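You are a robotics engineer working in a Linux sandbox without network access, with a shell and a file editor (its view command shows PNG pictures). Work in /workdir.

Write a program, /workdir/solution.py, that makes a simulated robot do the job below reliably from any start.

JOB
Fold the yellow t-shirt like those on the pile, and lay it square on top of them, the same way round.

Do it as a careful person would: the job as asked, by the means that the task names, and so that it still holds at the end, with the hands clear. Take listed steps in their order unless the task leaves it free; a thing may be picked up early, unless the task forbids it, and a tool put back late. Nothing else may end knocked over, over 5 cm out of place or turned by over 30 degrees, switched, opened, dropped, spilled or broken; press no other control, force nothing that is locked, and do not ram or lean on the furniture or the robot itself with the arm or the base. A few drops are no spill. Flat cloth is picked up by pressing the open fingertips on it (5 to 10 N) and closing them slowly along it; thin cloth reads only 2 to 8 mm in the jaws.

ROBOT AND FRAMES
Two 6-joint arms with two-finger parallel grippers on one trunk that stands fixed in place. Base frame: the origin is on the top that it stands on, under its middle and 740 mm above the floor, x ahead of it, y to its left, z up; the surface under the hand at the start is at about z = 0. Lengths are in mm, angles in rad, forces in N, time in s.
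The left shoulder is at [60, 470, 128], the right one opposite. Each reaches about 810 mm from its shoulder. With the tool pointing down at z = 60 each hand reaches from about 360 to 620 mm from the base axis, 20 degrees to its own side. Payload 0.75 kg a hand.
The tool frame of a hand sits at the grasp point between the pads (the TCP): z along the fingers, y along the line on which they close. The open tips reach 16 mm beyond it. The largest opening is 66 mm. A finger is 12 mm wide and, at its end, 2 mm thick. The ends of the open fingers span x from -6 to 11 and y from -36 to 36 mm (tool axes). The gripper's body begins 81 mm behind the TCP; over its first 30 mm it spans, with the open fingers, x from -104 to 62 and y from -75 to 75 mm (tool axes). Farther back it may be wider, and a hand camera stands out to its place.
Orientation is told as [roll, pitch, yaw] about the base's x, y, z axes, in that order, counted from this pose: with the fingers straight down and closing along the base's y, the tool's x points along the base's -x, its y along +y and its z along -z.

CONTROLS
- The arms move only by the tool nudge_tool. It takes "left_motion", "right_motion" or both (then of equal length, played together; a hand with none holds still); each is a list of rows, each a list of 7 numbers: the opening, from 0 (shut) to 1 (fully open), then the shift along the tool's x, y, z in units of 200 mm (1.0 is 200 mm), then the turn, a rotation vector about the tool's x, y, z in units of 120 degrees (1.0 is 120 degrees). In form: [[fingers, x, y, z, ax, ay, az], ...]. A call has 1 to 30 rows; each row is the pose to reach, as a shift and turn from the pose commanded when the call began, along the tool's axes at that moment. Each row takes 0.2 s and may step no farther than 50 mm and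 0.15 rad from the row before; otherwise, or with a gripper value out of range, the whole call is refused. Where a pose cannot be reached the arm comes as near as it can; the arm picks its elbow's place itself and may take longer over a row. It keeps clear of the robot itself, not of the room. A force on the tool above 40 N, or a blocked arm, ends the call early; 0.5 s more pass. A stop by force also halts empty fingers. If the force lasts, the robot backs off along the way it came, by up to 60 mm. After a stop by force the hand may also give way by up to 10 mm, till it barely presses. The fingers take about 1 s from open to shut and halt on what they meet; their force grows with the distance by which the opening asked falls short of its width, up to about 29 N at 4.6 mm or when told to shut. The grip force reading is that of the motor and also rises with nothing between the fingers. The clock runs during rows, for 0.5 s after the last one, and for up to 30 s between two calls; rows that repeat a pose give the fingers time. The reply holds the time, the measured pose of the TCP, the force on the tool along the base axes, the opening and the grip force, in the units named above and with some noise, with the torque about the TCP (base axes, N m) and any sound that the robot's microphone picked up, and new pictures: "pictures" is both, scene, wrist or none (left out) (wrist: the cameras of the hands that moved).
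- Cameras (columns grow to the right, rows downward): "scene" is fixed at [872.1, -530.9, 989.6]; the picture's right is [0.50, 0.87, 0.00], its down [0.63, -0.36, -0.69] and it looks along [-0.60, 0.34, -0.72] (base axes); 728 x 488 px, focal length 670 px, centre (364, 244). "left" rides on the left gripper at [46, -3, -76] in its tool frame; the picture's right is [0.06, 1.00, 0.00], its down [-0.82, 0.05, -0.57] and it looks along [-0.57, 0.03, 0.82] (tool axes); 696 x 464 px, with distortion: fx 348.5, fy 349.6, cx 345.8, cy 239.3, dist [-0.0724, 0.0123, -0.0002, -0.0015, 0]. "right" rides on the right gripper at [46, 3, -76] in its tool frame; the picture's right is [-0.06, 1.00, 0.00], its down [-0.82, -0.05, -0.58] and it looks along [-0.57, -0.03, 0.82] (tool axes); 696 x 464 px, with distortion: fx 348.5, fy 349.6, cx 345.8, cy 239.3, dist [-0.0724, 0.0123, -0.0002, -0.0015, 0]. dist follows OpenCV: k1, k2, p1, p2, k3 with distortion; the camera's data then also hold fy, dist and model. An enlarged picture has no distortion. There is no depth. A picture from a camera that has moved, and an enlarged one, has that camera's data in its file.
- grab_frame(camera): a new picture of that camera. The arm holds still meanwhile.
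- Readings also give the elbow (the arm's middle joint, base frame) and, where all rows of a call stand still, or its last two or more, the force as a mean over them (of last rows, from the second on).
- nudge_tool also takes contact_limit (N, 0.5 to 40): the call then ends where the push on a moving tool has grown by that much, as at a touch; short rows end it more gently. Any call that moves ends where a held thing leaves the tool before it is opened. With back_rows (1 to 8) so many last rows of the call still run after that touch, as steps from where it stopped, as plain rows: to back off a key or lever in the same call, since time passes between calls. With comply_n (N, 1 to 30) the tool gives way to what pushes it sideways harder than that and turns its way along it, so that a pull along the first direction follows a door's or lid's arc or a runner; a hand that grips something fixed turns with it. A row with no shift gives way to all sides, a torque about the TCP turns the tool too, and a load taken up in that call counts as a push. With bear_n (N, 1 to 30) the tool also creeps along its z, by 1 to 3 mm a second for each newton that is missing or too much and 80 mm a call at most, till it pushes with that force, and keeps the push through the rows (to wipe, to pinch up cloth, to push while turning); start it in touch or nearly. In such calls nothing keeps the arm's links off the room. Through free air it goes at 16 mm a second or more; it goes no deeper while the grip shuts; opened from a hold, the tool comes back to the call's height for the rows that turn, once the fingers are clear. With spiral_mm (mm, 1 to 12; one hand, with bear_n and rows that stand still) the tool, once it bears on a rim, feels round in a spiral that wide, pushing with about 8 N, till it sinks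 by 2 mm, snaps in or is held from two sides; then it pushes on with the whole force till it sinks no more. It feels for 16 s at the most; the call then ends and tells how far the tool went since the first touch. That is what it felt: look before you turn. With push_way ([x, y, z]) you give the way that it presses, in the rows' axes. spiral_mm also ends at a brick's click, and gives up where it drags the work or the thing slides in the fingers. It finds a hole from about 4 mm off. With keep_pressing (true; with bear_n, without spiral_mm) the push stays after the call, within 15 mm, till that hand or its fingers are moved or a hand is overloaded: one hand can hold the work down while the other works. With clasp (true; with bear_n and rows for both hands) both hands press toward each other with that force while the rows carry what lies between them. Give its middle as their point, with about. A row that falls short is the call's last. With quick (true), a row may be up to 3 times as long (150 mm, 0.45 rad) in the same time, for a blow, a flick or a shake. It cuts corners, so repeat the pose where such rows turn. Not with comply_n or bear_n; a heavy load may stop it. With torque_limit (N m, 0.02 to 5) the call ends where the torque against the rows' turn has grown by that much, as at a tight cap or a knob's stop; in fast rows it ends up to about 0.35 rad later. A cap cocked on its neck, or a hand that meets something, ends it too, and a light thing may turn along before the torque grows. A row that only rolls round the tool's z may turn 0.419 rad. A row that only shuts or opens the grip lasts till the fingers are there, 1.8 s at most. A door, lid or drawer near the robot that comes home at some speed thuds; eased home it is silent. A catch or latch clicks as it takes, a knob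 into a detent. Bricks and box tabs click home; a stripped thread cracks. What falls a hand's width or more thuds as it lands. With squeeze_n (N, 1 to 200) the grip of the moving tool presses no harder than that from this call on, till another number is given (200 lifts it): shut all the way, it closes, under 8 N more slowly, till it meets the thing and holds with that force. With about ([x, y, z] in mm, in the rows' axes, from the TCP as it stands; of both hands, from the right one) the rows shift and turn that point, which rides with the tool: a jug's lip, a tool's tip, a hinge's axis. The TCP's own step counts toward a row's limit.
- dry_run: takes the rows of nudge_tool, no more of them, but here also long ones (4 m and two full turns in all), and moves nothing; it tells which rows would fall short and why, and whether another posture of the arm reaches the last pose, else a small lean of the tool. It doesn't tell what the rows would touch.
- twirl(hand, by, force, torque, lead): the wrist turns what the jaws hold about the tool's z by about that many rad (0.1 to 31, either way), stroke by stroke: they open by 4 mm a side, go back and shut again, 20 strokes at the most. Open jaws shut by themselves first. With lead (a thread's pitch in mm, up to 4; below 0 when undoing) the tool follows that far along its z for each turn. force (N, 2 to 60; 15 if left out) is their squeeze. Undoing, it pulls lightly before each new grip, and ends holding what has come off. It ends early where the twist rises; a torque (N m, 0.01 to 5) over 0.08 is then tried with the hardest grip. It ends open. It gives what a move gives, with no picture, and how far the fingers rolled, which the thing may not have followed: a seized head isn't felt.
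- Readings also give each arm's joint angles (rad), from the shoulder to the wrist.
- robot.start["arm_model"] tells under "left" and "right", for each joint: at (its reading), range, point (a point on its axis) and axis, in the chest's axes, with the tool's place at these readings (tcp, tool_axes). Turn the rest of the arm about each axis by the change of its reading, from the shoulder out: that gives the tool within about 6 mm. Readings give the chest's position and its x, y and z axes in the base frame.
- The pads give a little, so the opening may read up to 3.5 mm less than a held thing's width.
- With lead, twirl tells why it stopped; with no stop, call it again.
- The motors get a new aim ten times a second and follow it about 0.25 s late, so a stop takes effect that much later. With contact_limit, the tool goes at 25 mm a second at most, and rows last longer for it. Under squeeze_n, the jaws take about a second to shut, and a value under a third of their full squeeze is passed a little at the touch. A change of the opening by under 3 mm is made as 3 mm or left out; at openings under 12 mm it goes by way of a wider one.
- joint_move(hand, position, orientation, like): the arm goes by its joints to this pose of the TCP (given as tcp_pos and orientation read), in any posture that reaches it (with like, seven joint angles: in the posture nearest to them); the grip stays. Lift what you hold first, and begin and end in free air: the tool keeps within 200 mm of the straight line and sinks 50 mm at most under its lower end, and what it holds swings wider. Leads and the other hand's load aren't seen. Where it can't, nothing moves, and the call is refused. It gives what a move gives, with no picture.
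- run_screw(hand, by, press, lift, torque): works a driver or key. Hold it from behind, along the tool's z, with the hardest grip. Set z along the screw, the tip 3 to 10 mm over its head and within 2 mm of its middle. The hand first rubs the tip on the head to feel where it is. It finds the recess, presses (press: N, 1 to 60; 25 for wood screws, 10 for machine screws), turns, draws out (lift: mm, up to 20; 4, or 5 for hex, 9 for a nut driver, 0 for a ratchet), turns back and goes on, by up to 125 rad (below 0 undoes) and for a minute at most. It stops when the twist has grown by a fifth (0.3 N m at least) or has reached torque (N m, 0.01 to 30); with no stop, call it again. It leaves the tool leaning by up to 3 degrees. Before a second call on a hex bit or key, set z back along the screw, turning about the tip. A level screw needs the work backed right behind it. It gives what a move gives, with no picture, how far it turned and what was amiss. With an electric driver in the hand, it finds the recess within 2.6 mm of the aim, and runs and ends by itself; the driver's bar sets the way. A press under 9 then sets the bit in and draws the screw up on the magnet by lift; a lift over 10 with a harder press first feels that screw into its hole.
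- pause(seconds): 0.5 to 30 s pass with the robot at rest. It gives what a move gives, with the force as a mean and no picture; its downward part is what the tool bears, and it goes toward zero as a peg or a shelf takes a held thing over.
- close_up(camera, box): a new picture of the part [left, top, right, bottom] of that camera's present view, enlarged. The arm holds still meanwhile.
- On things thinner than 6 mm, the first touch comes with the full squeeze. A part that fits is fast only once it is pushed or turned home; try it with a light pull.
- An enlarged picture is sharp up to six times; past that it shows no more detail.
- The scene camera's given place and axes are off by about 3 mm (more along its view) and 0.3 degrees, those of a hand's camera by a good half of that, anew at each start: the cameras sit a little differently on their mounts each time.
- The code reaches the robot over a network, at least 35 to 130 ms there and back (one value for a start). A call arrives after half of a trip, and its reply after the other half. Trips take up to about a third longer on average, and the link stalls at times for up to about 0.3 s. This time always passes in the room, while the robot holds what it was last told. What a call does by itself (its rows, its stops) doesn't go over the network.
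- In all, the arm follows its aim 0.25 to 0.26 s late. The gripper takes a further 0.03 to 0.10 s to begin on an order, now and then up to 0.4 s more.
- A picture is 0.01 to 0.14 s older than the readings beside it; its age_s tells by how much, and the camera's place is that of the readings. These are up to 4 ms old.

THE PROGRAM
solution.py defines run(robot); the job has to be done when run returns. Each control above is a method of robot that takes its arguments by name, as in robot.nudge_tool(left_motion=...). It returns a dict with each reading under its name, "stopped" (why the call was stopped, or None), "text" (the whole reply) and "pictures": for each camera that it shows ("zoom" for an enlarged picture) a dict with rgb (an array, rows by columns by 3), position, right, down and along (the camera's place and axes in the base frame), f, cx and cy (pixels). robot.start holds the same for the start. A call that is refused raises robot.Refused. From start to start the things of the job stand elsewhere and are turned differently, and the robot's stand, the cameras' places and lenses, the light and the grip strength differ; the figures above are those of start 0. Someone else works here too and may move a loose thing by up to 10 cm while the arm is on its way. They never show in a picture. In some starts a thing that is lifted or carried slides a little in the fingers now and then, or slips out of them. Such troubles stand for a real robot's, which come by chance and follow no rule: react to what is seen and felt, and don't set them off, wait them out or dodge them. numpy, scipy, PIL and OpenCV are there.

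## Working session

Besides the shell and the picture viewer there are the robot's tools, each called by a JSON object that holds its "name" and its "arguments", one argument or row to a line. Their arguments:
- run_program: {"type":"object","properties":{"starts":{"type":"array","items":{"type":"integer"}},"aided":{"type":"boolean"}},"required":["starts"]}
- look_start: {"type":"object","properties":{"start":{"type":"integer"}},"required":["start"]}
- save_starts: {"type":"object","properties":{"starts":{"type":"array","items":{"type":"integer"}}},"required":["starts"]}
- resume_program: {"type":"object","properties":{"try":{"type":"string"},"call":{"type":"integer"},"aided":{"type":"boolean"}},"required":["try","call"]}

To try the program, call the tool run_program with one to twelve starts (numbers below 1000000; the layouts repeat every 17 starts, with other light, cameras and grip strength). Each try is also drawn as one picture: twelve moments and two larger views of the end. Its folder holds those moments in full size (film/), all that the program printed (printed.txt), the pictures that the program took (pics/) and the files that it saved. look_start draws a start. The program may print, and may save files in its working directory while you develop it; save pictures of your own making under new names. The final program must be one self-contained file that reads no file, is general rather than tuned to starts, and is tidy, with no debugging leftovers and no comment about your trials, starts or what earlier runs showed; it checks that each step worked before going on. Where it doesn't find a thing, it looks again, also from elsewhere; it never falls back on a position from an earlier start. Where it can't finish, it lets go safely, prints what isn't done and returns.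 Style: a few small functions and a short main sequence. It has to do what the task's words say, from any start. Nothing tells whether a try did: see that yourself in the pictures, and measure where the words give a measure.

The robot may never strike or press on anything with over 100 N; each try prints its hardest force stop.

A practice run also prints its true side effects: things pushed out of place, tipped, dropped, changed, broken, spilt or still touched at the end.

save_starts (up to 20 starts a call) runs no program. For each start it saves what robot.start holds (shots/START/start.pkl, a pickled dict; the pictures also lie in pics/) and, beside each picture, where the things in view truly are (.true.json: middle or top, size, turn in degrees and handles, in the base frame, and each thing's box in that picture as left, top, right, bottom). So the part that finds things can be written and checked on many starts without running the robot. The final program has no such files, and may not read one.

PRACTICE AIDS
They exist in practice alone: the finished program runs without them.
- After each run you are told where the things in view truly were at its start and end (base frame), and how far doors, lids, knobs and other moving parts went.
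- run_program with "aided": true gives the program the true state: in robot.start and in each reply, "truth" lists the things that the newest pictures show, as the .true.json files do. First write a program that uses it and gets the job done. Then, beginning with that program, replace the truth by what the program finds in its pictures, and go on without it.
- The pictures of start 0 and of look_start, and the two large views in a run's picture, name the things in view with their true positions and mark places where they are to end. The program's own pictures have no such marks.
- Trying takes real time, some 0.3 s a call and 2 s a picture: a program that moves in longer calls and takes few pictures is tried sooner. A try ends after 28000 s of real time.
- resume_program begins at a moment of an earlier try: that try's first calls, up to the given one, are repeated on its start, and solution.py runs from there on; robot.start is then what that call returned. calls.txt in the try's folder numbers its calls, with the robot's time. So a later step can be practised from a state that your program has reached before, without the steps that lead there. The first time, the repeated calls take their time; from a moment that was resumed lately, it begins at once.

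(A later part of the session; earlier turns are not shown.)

View /tmp/w.png

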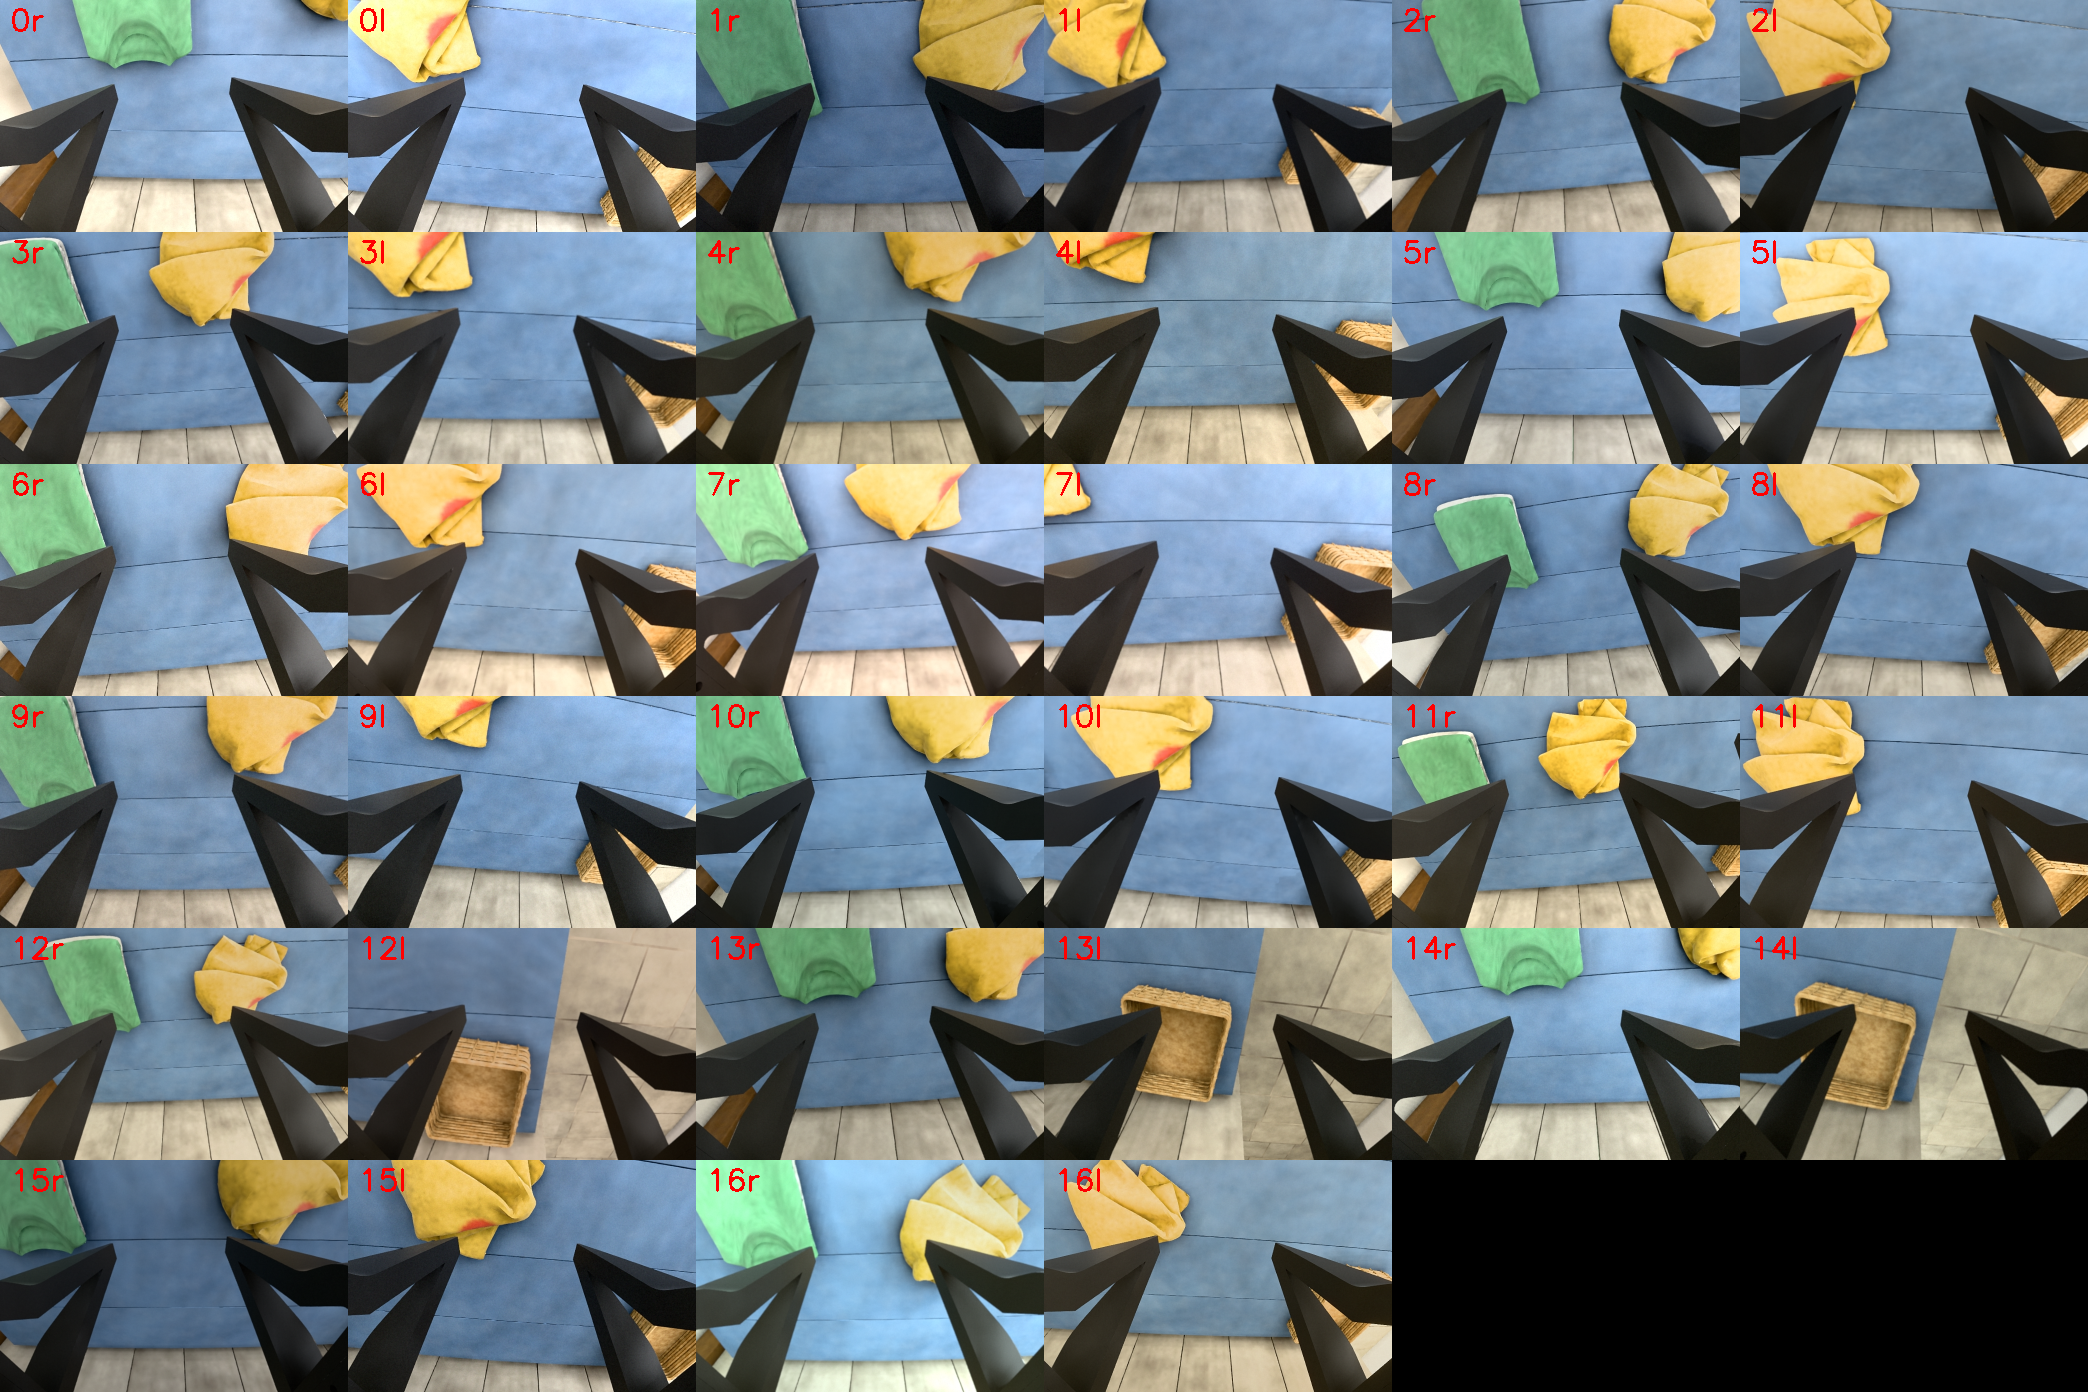

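```bash
mkdir -p /workdir/dev && cd /workdir/dev && cat > lib0.py <<'EOF'
import time, pickle
import numpy as np, cv2
from scipy.spatial.transform import Rotation as Rot

R0 = np.diag([-1.0, 1.0, -1.0])
HANDS = ("left", "right")
SIDE = {"left": 1.0, "right": -1.0}
def V(*a): return np.array(a, float)
def unit(v): return np.asarray(v, float) / (np.linalg.norm(v) + 1e-12)
def rot(v): return Rot.from_rotvec(v).as_matrix()
def rotvec(m): return Rot.from_matrix(m).as_rotvec()
def from_rpy(o): return Rot.from_euler("xyz", o).as_matrix() @ R0
def to_rpy(R): return Rot.from_matrix(R @ R0).as_euler("xyz")
def down(yaw=0.0, tilt=0.0, toward=0.0):
    """fingers down, turned by yaw; tips leaning by tilt toward the heading `toward`"""
    return rot(tilt * V(np.sin(toward), -np.cos(toward), 0)) @ rot(V(0, 0, yaw)) @ R0

class Rig:
    def __init__(s, robot):
        s.robot = robot; s.r = robot.start; s.n = 0; s.log = []
        s.grip = {h: float(np.clip(s.r[h + "_finger_gap"] / 66, 0, 1)) for h in HANDS}
        for h in HANDS:
            if s.grip[h] < 0.25: s.grip[h] = 0.0
        s.cmd = {h: s.pose(h) for h in HANDS}
    def pose(s, h): return np.array(s.r[h + "_tcp_pos"], float), from_rpy(s.r[h + "_orientation"])
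    def note(s, r, tag=""):
        s.n += 1
        if "left_tcp_pos" in r: s.r = r
        s.log.append((tag, r))
        return r
    def show(s, tag, hands=HANDS):
        r = s.r
        for h in hands:
            p, R = s.pose(h); cp, cR = s.cmd[h]
            print(f"{s.n:3d} {tag:10s} t={r['time_s']:.1f} {h[0]} p={np.round(p,1)} dp={np.round(p-cp,1)} dr={np.round(rotvec(R@cR.T),3)} F={r[h+'_wrist_force']} gap={r[h+'_finger_gap']} gf={r[h+'_grasp_force']} stop={r['stopped']}")
    def truth(s, r=None):
        for t in (r or s.r).get("truth", []):
            if "yellow" in t["name"]: print("   truth", {k: v for k, v in t.items() if k not in ("name", "box")})
    def go(s, left=None, right=None, step=45.0, turn=0.14, hold=0, tag="go", **opt):
        """each hand: list of (p, R, grip) waypoints (None = keep); equal counts when both are given"""
        paths = {h: w for h, w in (("left", left), ("right", right)) if w is not None}
        last = {h: (*s.cmd[h], s.grip[h]) for h in paths}
        rows = {h: [] for h in paths}
        for k in range(max(len(w) for w in paths.values())):
            nxt = {}
            for h, w in paths.items():
                a = w[min(k, len(w) - 1)]
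                nxt[h] = tuple(last[h][i] if a[i] is None else a[i] for i in range(3))
            n = max(int(np.ceil(max(np.linalg.norm(nxt[h][0] - last[h][0]) / step, np.linalg.norm(rotvec(last[h][1].T @ nxt[h][1])) / turn, 1e-3))) for h in paths)
            for h in paths:
                w = rotvec(last[h][1].T @ nxt[h][1])
                for t in np.arange(1, n + 1) / n:
                    rows[h].append((last[h][0] + t * (nxt[h][0] - last[h][0]), last[h][1] @ rot(t * w), last[h][2] + t * (nxt[h][2] - last[h][2])))
            last = nxt
        for h in paths: rows[h] += [rows[h][-1]] * hold
        return s.play(rows, tag, **opt)
    def play(s, rows, tag="go", **opt):
        total = len(next(iter(rows.values())))
        pics = opt.pop("pictures", "none")
        for i in range(0, total, 30):
            args = {}
            for h in rows:
                p0, Q0 = s.cmd[h]
                args[h + "_motion"] = [[float(np.clip(g, 0, 1)), *map(float, Q0.T @ (p - p0) / 200), *map(float, rotvec(Q0.T @ R) / (2 * np.pi / 3))] for p, R, g in rows[h][i:i + 30]]
            t0 = time.time()
            r = s.note(s.robot.nudge_tool(**args, pictures=pics if i + 30 >= total else "none", **opt), tag)
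            for h in rows:
                p, R, g = rows[h][i:i + 30][-1]
                s.cmd[h] = (p, R); s.grip[h] = g
            s.show(tag, rows)
            if r["stopped"] or "bear_n" in opt:
                for h in rows: s.cmd[h] = s.pose(h)
            if r["stopped"]: print(r["text"][-400:]); break
        s.truth(r)
        return r
    def pic(s, cam, tag=""):
        r = s.note(s.robot.grab_frame(camera=cam), tag); s.truth(r)
        return r["pictures"][cam]
    def zoom(s, cam, box, tag=""):
        return s.note(s.robot.close_up(camera=cam, box=box), tag)["pictures"]["zoom"]
    def dump(s): pickle.dump(s.log, open("log.pkl", "wb"))
EOF
cat > b.sh <<'EOF'
#!/bin/bash
cd /workdir/dev; cat "$@" > ../solution.py; python3 -m py_compile ../solution.py && echo built
EOF
chmod +x b.sh
cat > e1.py <<'EOF'
def run(robot):
    g = Rig(robot); g.truth(); T0=time.time()
    c = V(*[t for t in robot.start["truth"] if "yellow" in t["name"]][0]["centre"])
    g.go(left=[(V(300,350,300), down(), 1)], right=[(V(c[0]-100,c[1],250), down(), 1)], pictures="both")
    print(time.time()-T0)
    g.zoom("right",[174,0,522,232])
    print(g.log[-1][1].keys())
    g.go(right=[(V(c[0],c[1],120), down(), 1),(V(c[0],c[1],70), down(), 1)], pictures="wrist")
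    r=g.go(right=[(V(c[0],c[1],10), down(), 1)], contact_limit=6, pictures="both"); print(r["text"])
    r=g.go(right=[(None,None,0)], hold=5, pictures="both"); print(r["text"])
    print(time.time()-T0)
    g.go(right=[(V(c[0],c[1],250), down(), 0)], pictures="scene")
    g.go(right=[(V(330,-50,560), down(0.9,1.4,1.0), 0)], pictures="both")
    print(time.time()-T0)
    r=robot.dry_run(right_motion=[[0,0,0,2,0,0,0]]); print(r)
    g.dump()
EOF
./b.sh lib0.py e1.py
```

```text
built
```

{"name": "run_program", "arguments": {
  "starts": [13],
  "aided": true
}}

```text
start 13: the program ran to its end; ended at 14 s after 8 calls; force stops 0; side effects: child tee is still touched; picture: runs/003_start13/film.png
truly, at the start (base frame, mm): yellow t-shirt middle [367.0, -168.0, 22.0], its own corners (two of the hem, then the upper outer ends) [[326.0, -206.0, 3.0], [369.0, -161.0, 2.0], [417.0, -217.0, 1.0], [289.0, -73.0, 2.0]], the middle of its top edge [399.0, -121.0, 2.0], 21% lying open; folded green t-shirt middle [321.0, -485.0, 31.0], turned -89.0 degrees; wicker basket middle [590.0, 380.0, 35.0], turned -6.0 degrees
truly, at the end (base frame, mm): yellow t-shirt middle [362.0, -25.0, 525.0], its own corners (two of the hem, then the upper outer ends) [[357.0, -11.0, 500.0], [365.0, 4.0, 524.0], [434.0, -30.0, 455.0], [339.0, 33.0, 436.0]], the middle of its top edge [401.0, 9.0, 521.0], 11% lying open; wicker basket middle [590.0, 380.0, 35.0], turned -6.0 degrees
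71, -0.25, 0.78]
left_torque: [0.01, 0.06, -0.01]
left_finger_gap: 66.0
left_grasp_force: 0.0
left_joint angles: [0.464, -0.267, 0.0, 1.621, -0.003, 1.792, 0.461]
left_elbow: [41.0, 479.9, 432.9]
right_tcp_pos: [371.2, -166.3, 29.6]
right_orientation: [0.005, -0.015, -0.002]
right_wrist_force: [1.0, 0.8, 3.3]
right_mean force: [0.51, 0.68, 2.89]
right_torque: [-0.06, -0.01, 0.06]
right_finger_gap: 10.8
right_grasp_force: 28.9
right_joint angles: [0.777, 0.405, 0.0, 1.695, -0.007, 1.028, 0.78]
right_elbow: [182.9, -349.1, 380.0]
right joints allow a turn about the tool's z of: [2.269, -3.84]
chest position: [0.1, -0.0, 128.0]
chest axes: [[1.0, 0.0, 0.0001], [0.0, 1.0, 0.0], [-0.0001, 0.0, 1.0]]
42.020466804504395
  6 go         t=11.3 r p=[ 366.8 -167.7  242. ] dp=[-0.2  0.3 -8. ] dr=[-0.014  0.011  0.007] F=[-0.7, -1.3, -4.0] gap=10.6 gf=27.9 stop=None
   truth {'centre': [365.0, -175.0, 195.0], 'corners': [[464.0, -157.0, 134.0], [324.0, -102.0, 182.0], [256.0, -176.0, 202.0], [419.0, -241.0, 92.0]], 'top_z': 262.0, 'own_corners': [[329.0, -178.0, 182.0], [365.0, -163.0, 175.0], [427.0, -225.0, 85.0], [287.0, -165.0, 119.0]], 'lies_open': 0.15, 'neck': [398.0, -155.0, 147.0]}
  7 go         t=14.2 r p=[328.4 -51.  557.6] dp=[-1.6 -1.  -2.4] dr=[-0.013  0.008 -0.005] F=[-4.4, -4.2, -6.9] gap=10.0 gf=26.5 stop=None
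   truth {'centre': [362.0, -24.0, 525.0], 'corners': [[457.0, 22.0, 528.0], [293.0, 31.0, 499.0], [321.0, -72.0, 523.0], [414.0, -83.0, 488.0]], 'top_z': 607.0, 'own_corners': [[356.0, -11.0, 499.0], [364.0, 5.0, 524.0], [439.0, -25.0, 456.0], [337.0, 32.0, 436.0]], 'lies_open': 0.12, 'neck': [400.0, 12.0, 522.0]}
69.46341395378113
{'stopped': None, 'text': 'right hand would fall short: row 1 (row 1: the arm is stretched; short by 295.0 mm and 0.0 rad; no clear posture reaches the last pose from here)', 'right hand would fall short': 'row 1 (row 1: the arm is stretched; short by 295.0 mm and 0.0 rad; no clear posture reaches the last pose from here)', 'truth': [{'name': 'yellow t-shirt', 'centre': [362.0, -25.0, 525.0], 'corners': [[418.0, -80.0, 486.0], [452.0, 26.0, 527.0], [293.0, 32.0, 499.0], [321.0, -72.0, 523.0]], 'top_z': 607.0, 'own_corners': [[357.0, -11.0, 500.0], [365.0, 4.0, 524.0], [435.0, -29.0, 455.0], [339.0, 33.0, 436.0]], 'lies_open': 0.11, 'neck': [401.0, 10.0, 522.0]}, {'name': 'wicker basket', 'centre': [590.0, 380.0, 35.0], 'size': [250.0, 200.0, 70.0], 'yaw': -6.0, 'tilt': 0, 'foot_top_z': [0.0, 70.0]}], 'pictures': {}}
```

```bash
cd /workdir/runs/003_start13; ls -R . | head -60; cat printed.txt | cut -c1-330 | head -70; cat calls.txt | cut -c1-200
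```

```text
.:
calls.txt
film
film.png
log.pkl
pics
printed.txt
solution.py

./film:
00_0s.png
01_2s.png
02_2s.png
03_7s.png
04_7s.png
05_10s.png
06_10s.png
07_11s.png
08_11s.png
09_14s.png
10_14s.png
11_14s.png

./pics:
000_left.json
000_left.png
000_right.json
000_right.png
000_scene.json
000_scene.png
001_left.json
001_left.png
001_right.json
001_right.png
001_scene.json
001_scene.png
002_zoom.json
002_zoom.png
003_right.json
003_right.png
004_right.json
004_right.png
004_scene.json
004_scene.png
005_right.json
005_right.png
005_scene.json
005_scene.png
006_scene.json
006_scene.png
007_right.json
007_right.png
007_scene.json
007_scene.png
   truth {'centre': [367.0, -168.0, 22.0], 'corners': [[458.0, -106.0, 11.0], [278.0, -75.0, 5.0], [267.0, -219.0, 15.0], [400.0, -258.0, 16.0]], 'top_z': 65.0, 'own_corners': [[326.0, -206.0, 3.0], [369.0, -161.0, 2.0], [417.0, -217.0, 1.0], [289.0, -73.0, 2.0]], 'lies_open': 0.21, 'neck': [399.0, -121.0, 2.0]}
  1 go         t=1.8 l p=[302.8 348.8 298. ] dp=[ 2.8 -1.2 -2. ] dr=[ 0.003 -0.    -0.003] F=[4.4, -2.7, 2.5] gap=66.0 gf=0.1 stop=None
  1 go         t=1.8 r p=[ 264.4 -171.   247.7] dp=[-2.6 -3.  -2.3] dr=[-0.014  0.002  0.003] F=[-3.5, -4.6, -2.1] gap=66.0 gf=0.2 stop=None
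   truth {'centre': [367.0, -168.0, 22.0], 'corners': [[458.0, -106.0, 11.0], [278.0, -75.0, 5.0], [267.0, -219.0, 15.0], [400.0, -258.0, 16.0]], 'top_z': 65.0, 'own_corners': [[326.0, -206.0, 3.0], [369.0, -161.0, 2.0], [417.0, -217.0, 1.0], [289.0, -73.0, 2.0]], 'lies_open': 0.21, 'neck': [399.0, -121.0, 2.0]}
2.796276092529297
dict_keys(['stopped', 'text', '1.88 times; it has an f, cx and cy of its own', 'truth', 'pictures'])
  3 go         t=3.6 r p=[ 368.7 -168.4   74.5] dp=[ 1.7 -0.4  4.5] dr=[-0.003 -0.006 -0.003] F=[1.2, 1.2, 2.8] gap=66.0 gf=0.0 stop=None
   truth {'centre': [367.0, -168.0, 22.0], 'corners': [[458.0, -106.0, 11.0], [278.0, -75.0, 5.0], [267.0, -219.0, 15.0], [399.0, -258.0, 16.0]], 'top_z': 65.0, 'own_corners': [[326.0, -206.0, 3.0], [369.0, -161.0, 2.0], [417.0, -217.0, 1.0], [289.0, -73.0, 2.0]], 'lies_open': 0.21, 'neck': [399.0, -121.0, 2.0]}
  4 go         t=6.5 r p=[ 371.3 -166.2   28.9] dp=[ 4.3  1.8 18.9] dr=[ 0.005 -0.015 -0.004] F=[0.0, -1.2, 3.7] gap=66.0 gf=0.0 stop=stopped in row 2 (right hand): the force on the tool changed by as much as was asked; the commanded pose now lies on the row's line, as far along as the tool got
.0, 1.695, -0.007, 1.026, 0.782]
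right_elbow: [183.8, -349.1, 379.9]
right joints allow a turn about the tool's z of: [2.269, -3.84]
chest position: [0.1, -0.0, 128.0]
chest axes: [[1.0, 0.0, 0.0001], [0.0, 1.0, 0.0], [-0.0001, 0.0, 1.0]]
stopped in row 2 (right hand): the force on the tool changed by as much as was asked; the commanded pose now lies on the row's line, as far along as the tool got
   truth {'centre': [368.0, -168.0, 14.0], 'corners': [[459.0, -103.0, 11.0], [278.0, -75.0, 5.0], [267.0, -222.0, 16.0], [404.0, -260.0, 14.0]], 'top_z': 56.0, 'own_corners': [[324.0, -205.0, 2.0], [369.0, -161.0, 1.0], [418.0, -217.0, 1.0], [289.0, -73.0, 1.0]], 'lies_open': 0.22, 'neck': [400.0, -115.0, 1.0]}
time_s: 6.5
left_tcp_pos: [301.9, 349.4, 297.9]
left_orientation: [0.005, 0.002, -0.003]
left_wrist_force: [0.3, 0.2, 0.1]
left_torque: [-0.01, 0.09, -0.02]
left_finger_gap: 66.0
left_grasp_force: 0.1
left_joint angles: [0.464, -0.267, 0.0, 1.621, -0.003, 1.792, 0.459]
left_elbow: [41.0, 479.9, 432.9]
right_tcp_pos: [371.3, -166.2, 28.9]
right_orientation: [0.005, -0.015, -0.004]
right_wrist_force: [0.0, -1.2, 3.7]
right_torque: [0.17, -0.15, 0.0]
right_finger_gap: 66.0
right_grasp_force: 0.0
right_joint angles: [0.777, 0.405, 0.0, 1.695, -0.007, 1.026, 0.782]
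right_elbow: [183.8, -349.1, 379.9]
right joints allow a turn about the tool's z of: [2.269, -3.84]
chest position: [0.1, -0.0, 128.0]
chest axes: [[1.0, 0.0, 0.0001], [0.0, 1.0, 0.0], [-0.0001, 0.0, 1.0]]
stopped in row 2 (right hand): the force on the tool changed by as much as was asked; the commanded pose now lies on the row's line, as far along as the tool got
  5 go         t=9.7 r p=[ 371.2 -166.3   29.6] dp=[-0.1 -0.1  0.7] dr=[ 0.    -0.     0.002] F=[1.0, 0.8, 3.3] gap=10.8 gf=28.9 stop=None
   truth {'centre': [368.0, -167.0, 16.0], 'corners': [[456.0, -100.0, 11.0], [280.0, -76.0, 4.0], [269.0, -221.0, 4.0], [424.0, -236.0, 4.0]], 'top_z': 58.0, 'own_corners': [[326.0, -193.0, 2.0], [371.0, -163.0, 1.0], [420.0, -216.0, 1.0], [291.0, -74.0, 2.0]], 'lies_open': 0.2, 'neck': [399.0, -118.0, 2.0]}
time_s: 9.7
left_tcp_pos: [301.9, 349.4, 297.9]
left_orientation: [0.005, 0.002, -0.003]
left_wrist_force: [0.5, -0.8, 0.3]
left_mean force: [0.71, -0.25, 0.78]
left_torque: [0.01, 0.06, -0.01]
left_finger_gap: 66.0
left_grasp_force: 0.0
left_joint angles: [0.464, -0.267, 0.0, 1.621, -0.003, 1.792, 0.461]
left_elbow: [41.0, 479.9, 432.9]
right_tcp_pos: [371.2, -166.3, 29.6]
right_orientation: [0.005, -0.015, -0.002]
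right_wrist_force: [1.0, 0.8, 3.3]
right_mean force: [0.51, 0.68, 2.89]
right_torque: [-0.06, -0.01, 0.06]
right_finger_gap: 10.8
right_grasp_force: 28.9
right_joint angles: [0.777, 0.405, 0.0, 1.695, -0.007, 1.028, 0.78]
right_elbow: [182.9, -349.1, 380.0]
right joints allow a turn about the tool's z of: [2.269, -3.84]
chest position: [0.1, -0.0, 128.0]
chest axes: [[1.0, 0.0, 0.0001], [0.0, 1.0, 0.0], [-0.0001, 0.0, 1.0]]
42.020466804504395
  6 go         t=11.3 r p=[ 366.8 -167.7  242. ] dp=[-0.2  0.3 -8. ] dr=[-0.014  0.011  0.007] F=[-0.7, -1.3, -4.0] gap=10.6 gf=27.9 stop=None
   truth {'centre': [365.0, -175.0, 195.0], 'corners': [[464.0, -157.0, 134.0], [324.0, -102.0, 182.0], [256.0, -176.0, 202.0], [419.0, -241.0, 92.0]], 'top_z': 262.0, 'own_corners': [[329.0, -178.0, 182.0], [365.0, -163.0, 175.0], [427.0, -225.0, 85.0], [287.0, -165.0, 119.0]], 'lies_open': 0.15, 'neck': [398.0, -155.0, 147.0]}
  7 go         t=14.2 r p=[328.4 -51.  557.6] dp=[-1.6 -1.  -2.4] dr=[-0.013  0.008 -0.005] F=[-4.4, -4.2, -6.9] gap=10.0 gf=26.5 stop=None
   truth {'centre': [362.0, -24.0, 525.0], 'corners': [[457.0, 22.0, 528.0], [293.0, 31.0, 499.0], [321.0, -72.0, 523.0], [414.0, -83.0, 488.0]], 'top_z': 607.0, 'own_corners': [[356.0, -11.0, 499.0], [364.0, 5.0, 524.0], [439.0, -25.0, 456.0], [337.0, 32.0, 436.0]], 'lies_open': 0.12, 'neck': [400.0, 12.0, 522.0]}
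69.46341395378113
{'stopped': None, 'text': 'right hand would fall short: row 1 (row 1: the arm is stretched; short by 295.0 mm and 0.0 rad; no clear posture reaches the last pose from here)', 'right hand would fall short': 'row 1 (row 1: the arm is stretched; short by 295.0 mm and 0.0 rad; no clear posture reaches the last pose from here)', 'tru
1 1.8 s nudge_tool
2 1.8 s close_up
3 3.6 s nudge_tool
4 6.5 s nudge_tool
5 9.7 s nudge_tool
6 11.3 s nudge_tool
7 14.2 s nudge_tool
8 14.3 s dry_run
```

View /workdir/runs/003_start13/film.png

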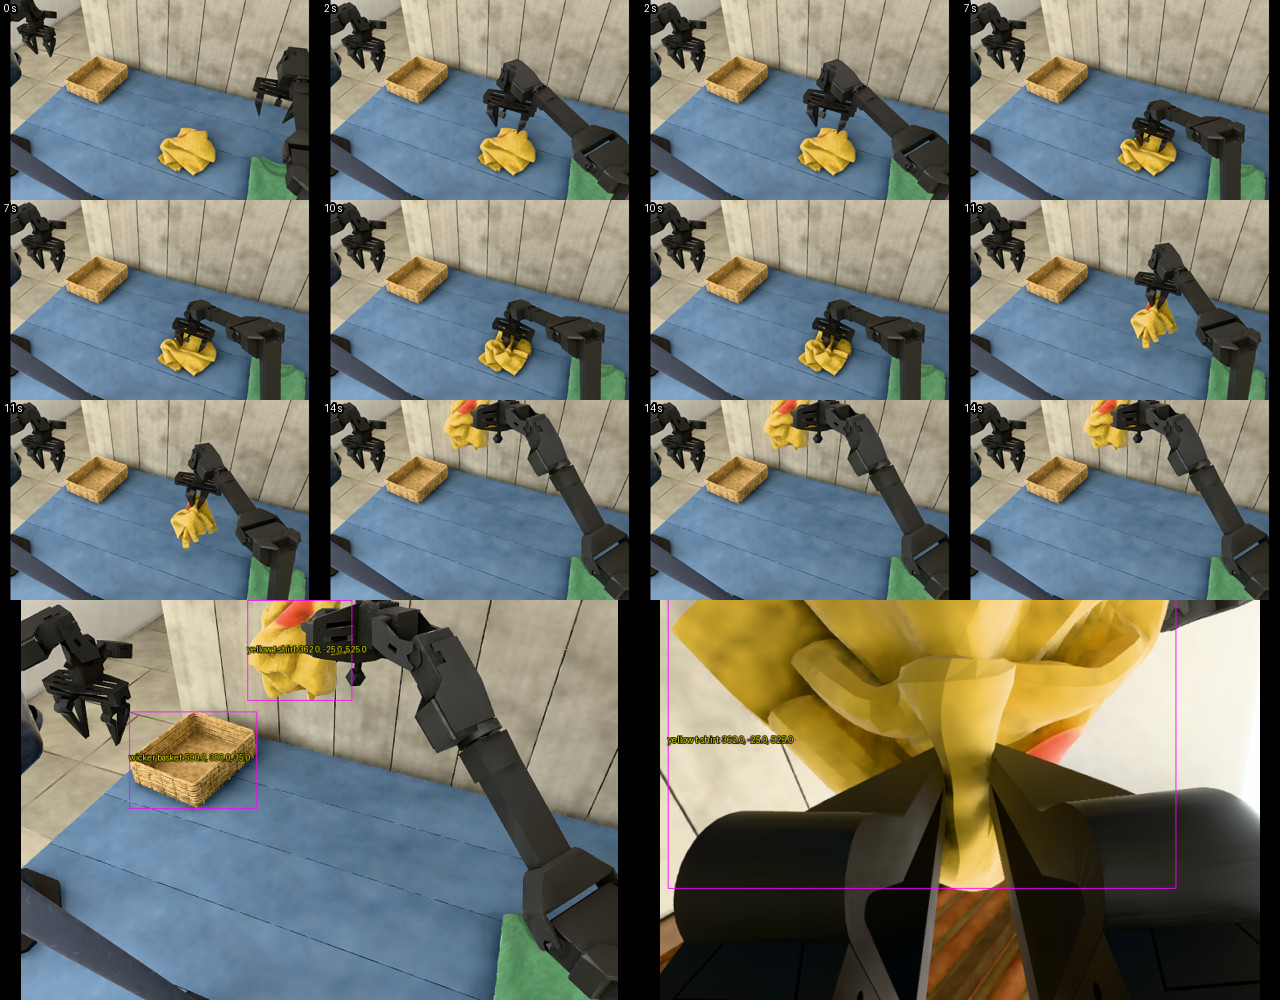

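```bash
cd /workdir/dev; cat > mont.py <<'EOF'
import sys,cv2,numpy as np,glob,os
def mont(files,cols,scale,out='/tmp/m.png'):
    ims=[]
    for f in files:
        m=cv2.imread(f) if isinstance(f,str) else f
        w,h=int(728*scale),int(488*scale)
        s=min(w/m.shape[1],h/m.shape[0])
        m=cv2.resize(m,None,fx=s,fy=s,interpolation=cv2.INTER_AREA)[:h,:w]
        c=np.zeros((h,w,3),np.uint8); c[:m.shape[0],:m.shape[1]]=m
        if isinstance(f,str): cv2.putText(c,os.path.basename(f)[:-4],(4,14),0,.5,(0,0,255),1,cv2.LINE_AA)
        ims.append(c)
    while len(ims)%cols: ims.append(ims[0]*0)
    cv2.imwrite(out,np.vstack([np.hstack(ims[i:i+cols]) for i in range(0,len(ims),cols)]))
if __name__=='__main__':
    mont(sys.argv[3:],int(sys.argv[1]),float(sys.argv[2]))
EOF
cd ../runs/003_start13/pics; python3 /workdir/dev/mont.py 2 0.96 001_right.png 002_zoom.png 003_right.png 004_right.png; python3 -c "import mujoco; print(mujoco.__version__)"; cat 002_zoom.json
```

```text
3.10.0
{"position": [218.6, -167.4, 324.8], "right": [0.0577, 0.9982, -0.0135], "down": [0.8176, -0.0395, 0.5745], "along": [0.5729, -0.0441, -0.8184], "f": 656.0, "cx": 341.9, "cy": 473.3, "age_s": 0.031}
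```

View /tmp/m.png

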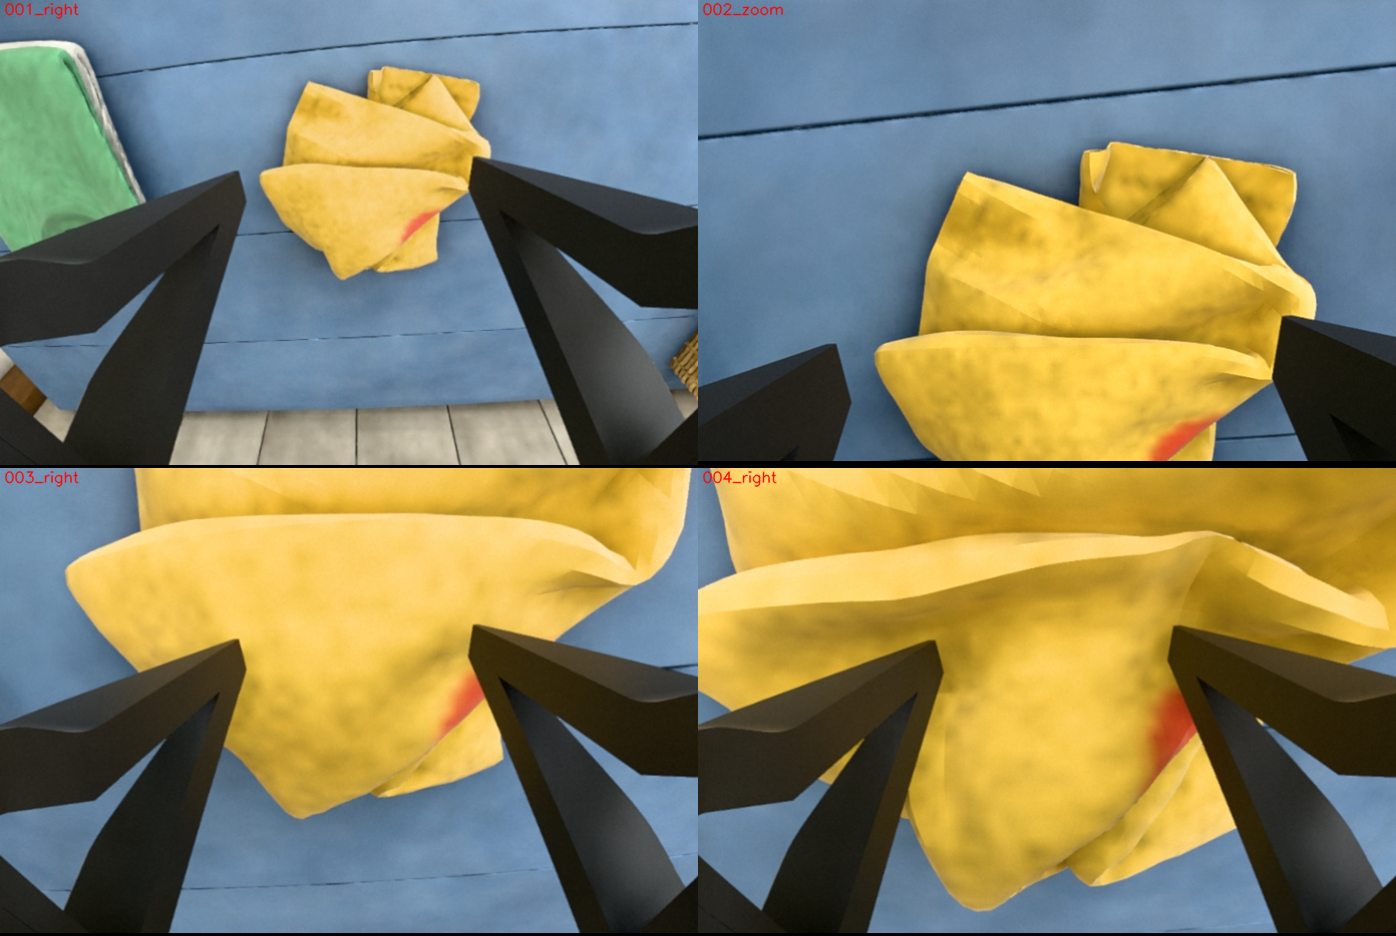

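```bash
cd /workdir/dev; cat >> lib0.py <<'EOF'

def Y(r): 
    t=[t for t in r.get("truth",[]) if "yellow" in t["name"]]
    return t[0] if t else None
def heading(h, p): return np.arctan2(p[1] - 470 * SIDE[h], p[0] - 60)
def radial(h, p, tilt, spin=0.0):
    a = heading(h, p); return down(a + spin, tilt, a)
def ik(h, p, R):
    w = p - 200 * R[:, 2] - V(60, 470 * SIDE[h], 128)
    q1 = np.arctan2(w[1], w[0]); r = np.hypot(w[0], w[1]); d = np.hypot(r, w[2])
    c = (d * d - 305.9 ** 2 - 300 ** 2) / (2 * 305.9 * 300)
    if abs(c) > 1: return None
    b = np.arccos(c)
    up = np.arctan2(r, w[2]) - np.arctan2(300 * np.sin(b), 305.9 + 300 * np.cos(b))
    F = rot(V(0, 0, q1)) @ rot(V(0, up + b, 0))
    M = F.T @ R
    return V(q1, up - 0.1974, b + 0.1974, np.arctan2(M[1, 2], M[0, 2]), np.arccos(np.clip(M[2, 2], -1, 1)), np.arctan2(M[2, 1], -M[2, 0]))
EOF
cat > e2.py <<'EOF'
def run(robot):
    g = Rig(robot); g.truth(); T0=time.time(); print("wall", T0)
    y = Y(robot.start); c = V(*y["centre"]); k = V(*y["own_corners"][3])
    d = unit((c - k) * V(1, 1, 0)); p = k + 18 * d
    yaw = np.arctan2(d[1], d[0]); yaw = (yaw - heading("left", p) + np.pi / 2) % np.pi - np.pi / 2 + heading("left", p)
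    r = np.hypot(p[0] - 60, p[1] - 470)
    R = down(yaw, 0.25 if r > 570 else 0, heading("left", p))
    g.go(left=[(V(p[0], p[1], 150), R, .6), (V(p[0], p[1], 35), R, .6)], right=[(V(330, -400, 300), down(), 1)], pictures="both")
    g.go(left=[(None, None, .6)], hold=5, bear_n=7, tag="press")
    g.go(left=[(None, None, a) for a in (.5,.4,.3,.2,.1,0,0,0)], bear_n=7, pictures="both", tag="close")
    print("wall", time.time()-T0)
    top = V(330, 120, 680)
    g.go(left=[(V(p[0], p[1], 250), R, 0), (top, radial("left", top, 1.6), 0)], right=[(V(330, -400, 300), down(1.57, 0.9, 1.57), 1)], hold=3, pictures="both")
    print("wall", time.time()-T0)
    a, b, e = V(330, -100, 600), V(330, 100, 250), V(330, 480, 60)
    g.go(left=[(a, radial("left", a, 1.7), 0), (b, radial("left", b, .8), 0), (e, down(-1.2, .3, -1.57), 0)], pictures="both")
    g.go(right=[(V(230, -150, 450), down(0.9, 0.0, 1.0), 1)], pictures="both")
    print("wall", time.time()-T0, time.time())
    g.dump()
EOF
./b.sh lib0.py e2.py; python3 - <<'EOF'
exec(open('/workdir/dev/lib0.py').read())
print(ik('right',V(371.2,-166.3,29.6),from_rpy([0.005,-0.015,-0.002])), [0.777, 0.405, 0.0, 1.695, -0.007, 1.028, 0.78])
print(ik('left',V(301.9, 349.4, 297.9),from_rpy([0.005, 0.002, -0.003])), [0.464, -0.267, 0.0, 1.621, -0.003, 1.792, 0.461])
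for p,t in ((V(330,120,680),1.6),(V(330,-100,600),1.7),(V(330,-100,560),1.8),(V(330,100,250),.8)): print(ik('left',p,radial('left',p,t)))
print(ik('right',V(330, -400, 300), down(1.57, 0.9, 1.57)),ik('right',V(230, -150, 450), down(0.9, 0.0, 1.0)), ik('left',V(330, 480, 60),down(-1.2, .3, -1.57)))
EOF
```

```text
built
[ 0.77640821  0.40254068  1.69534286 -0.00813435  1.02953223  0.78251228] [0.777, 0.405, 0.0, 1.695, -0.007, 1.028, 0.78]
[-0.46514117 -0.26880475  1.62196505  0.00367364  1.79245044 -0.46133574] [0.464, -0.267, 0.0, 1.621, -0.003, 1.792, 0.461]
[-9.13721391e-01  5.40675589e-02  5.32334164e-01  1.19515805e-16
  9.55190931e-01 -5.79900134e-17]
None
[-1.12842210e+00  3.72783153e-01  7.53327252e-01 -1.33686258e-16
  2.15482249e-01  2.51519635e-16]
[-9.40394905e-01 -1.39118838e-01  1.85724518e+00  1.65418423e-16
  6.23466308e-01 -4.46334898e-16]
[-0.31072864 -0.25107558  1.85233479  0.87060247  1.79247363 -1.79128859] None [ 0.25060404 -0.06982966  2.28557346 -0.34083065  1.02871048  1.64275217]
```

```bash
cd /workdir/dev; sed -i 's/V(330, -100, 600)/V(330, -100, 560)/; s/radial("left", a, 1.7)/radial("left", a, 1.5)/; s/V(230, -150, 450), down(0.9, 0.0, 1.0)/V(280, -100, 400), down(1.4, 0.2, 1.2)/' e2.py; ./b.sh lib0.py e2.py; python3 - <<'EOF'
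exec(open('/workdir/dev/lib0.py').read())
p=V(330,-100,560); print(ik('left',p,radial('left',p,1.5)), ik('right',V(280, -100, 400), down(1.4, 0.2, 1.2)))
EOF
```

```text
built
None None
```

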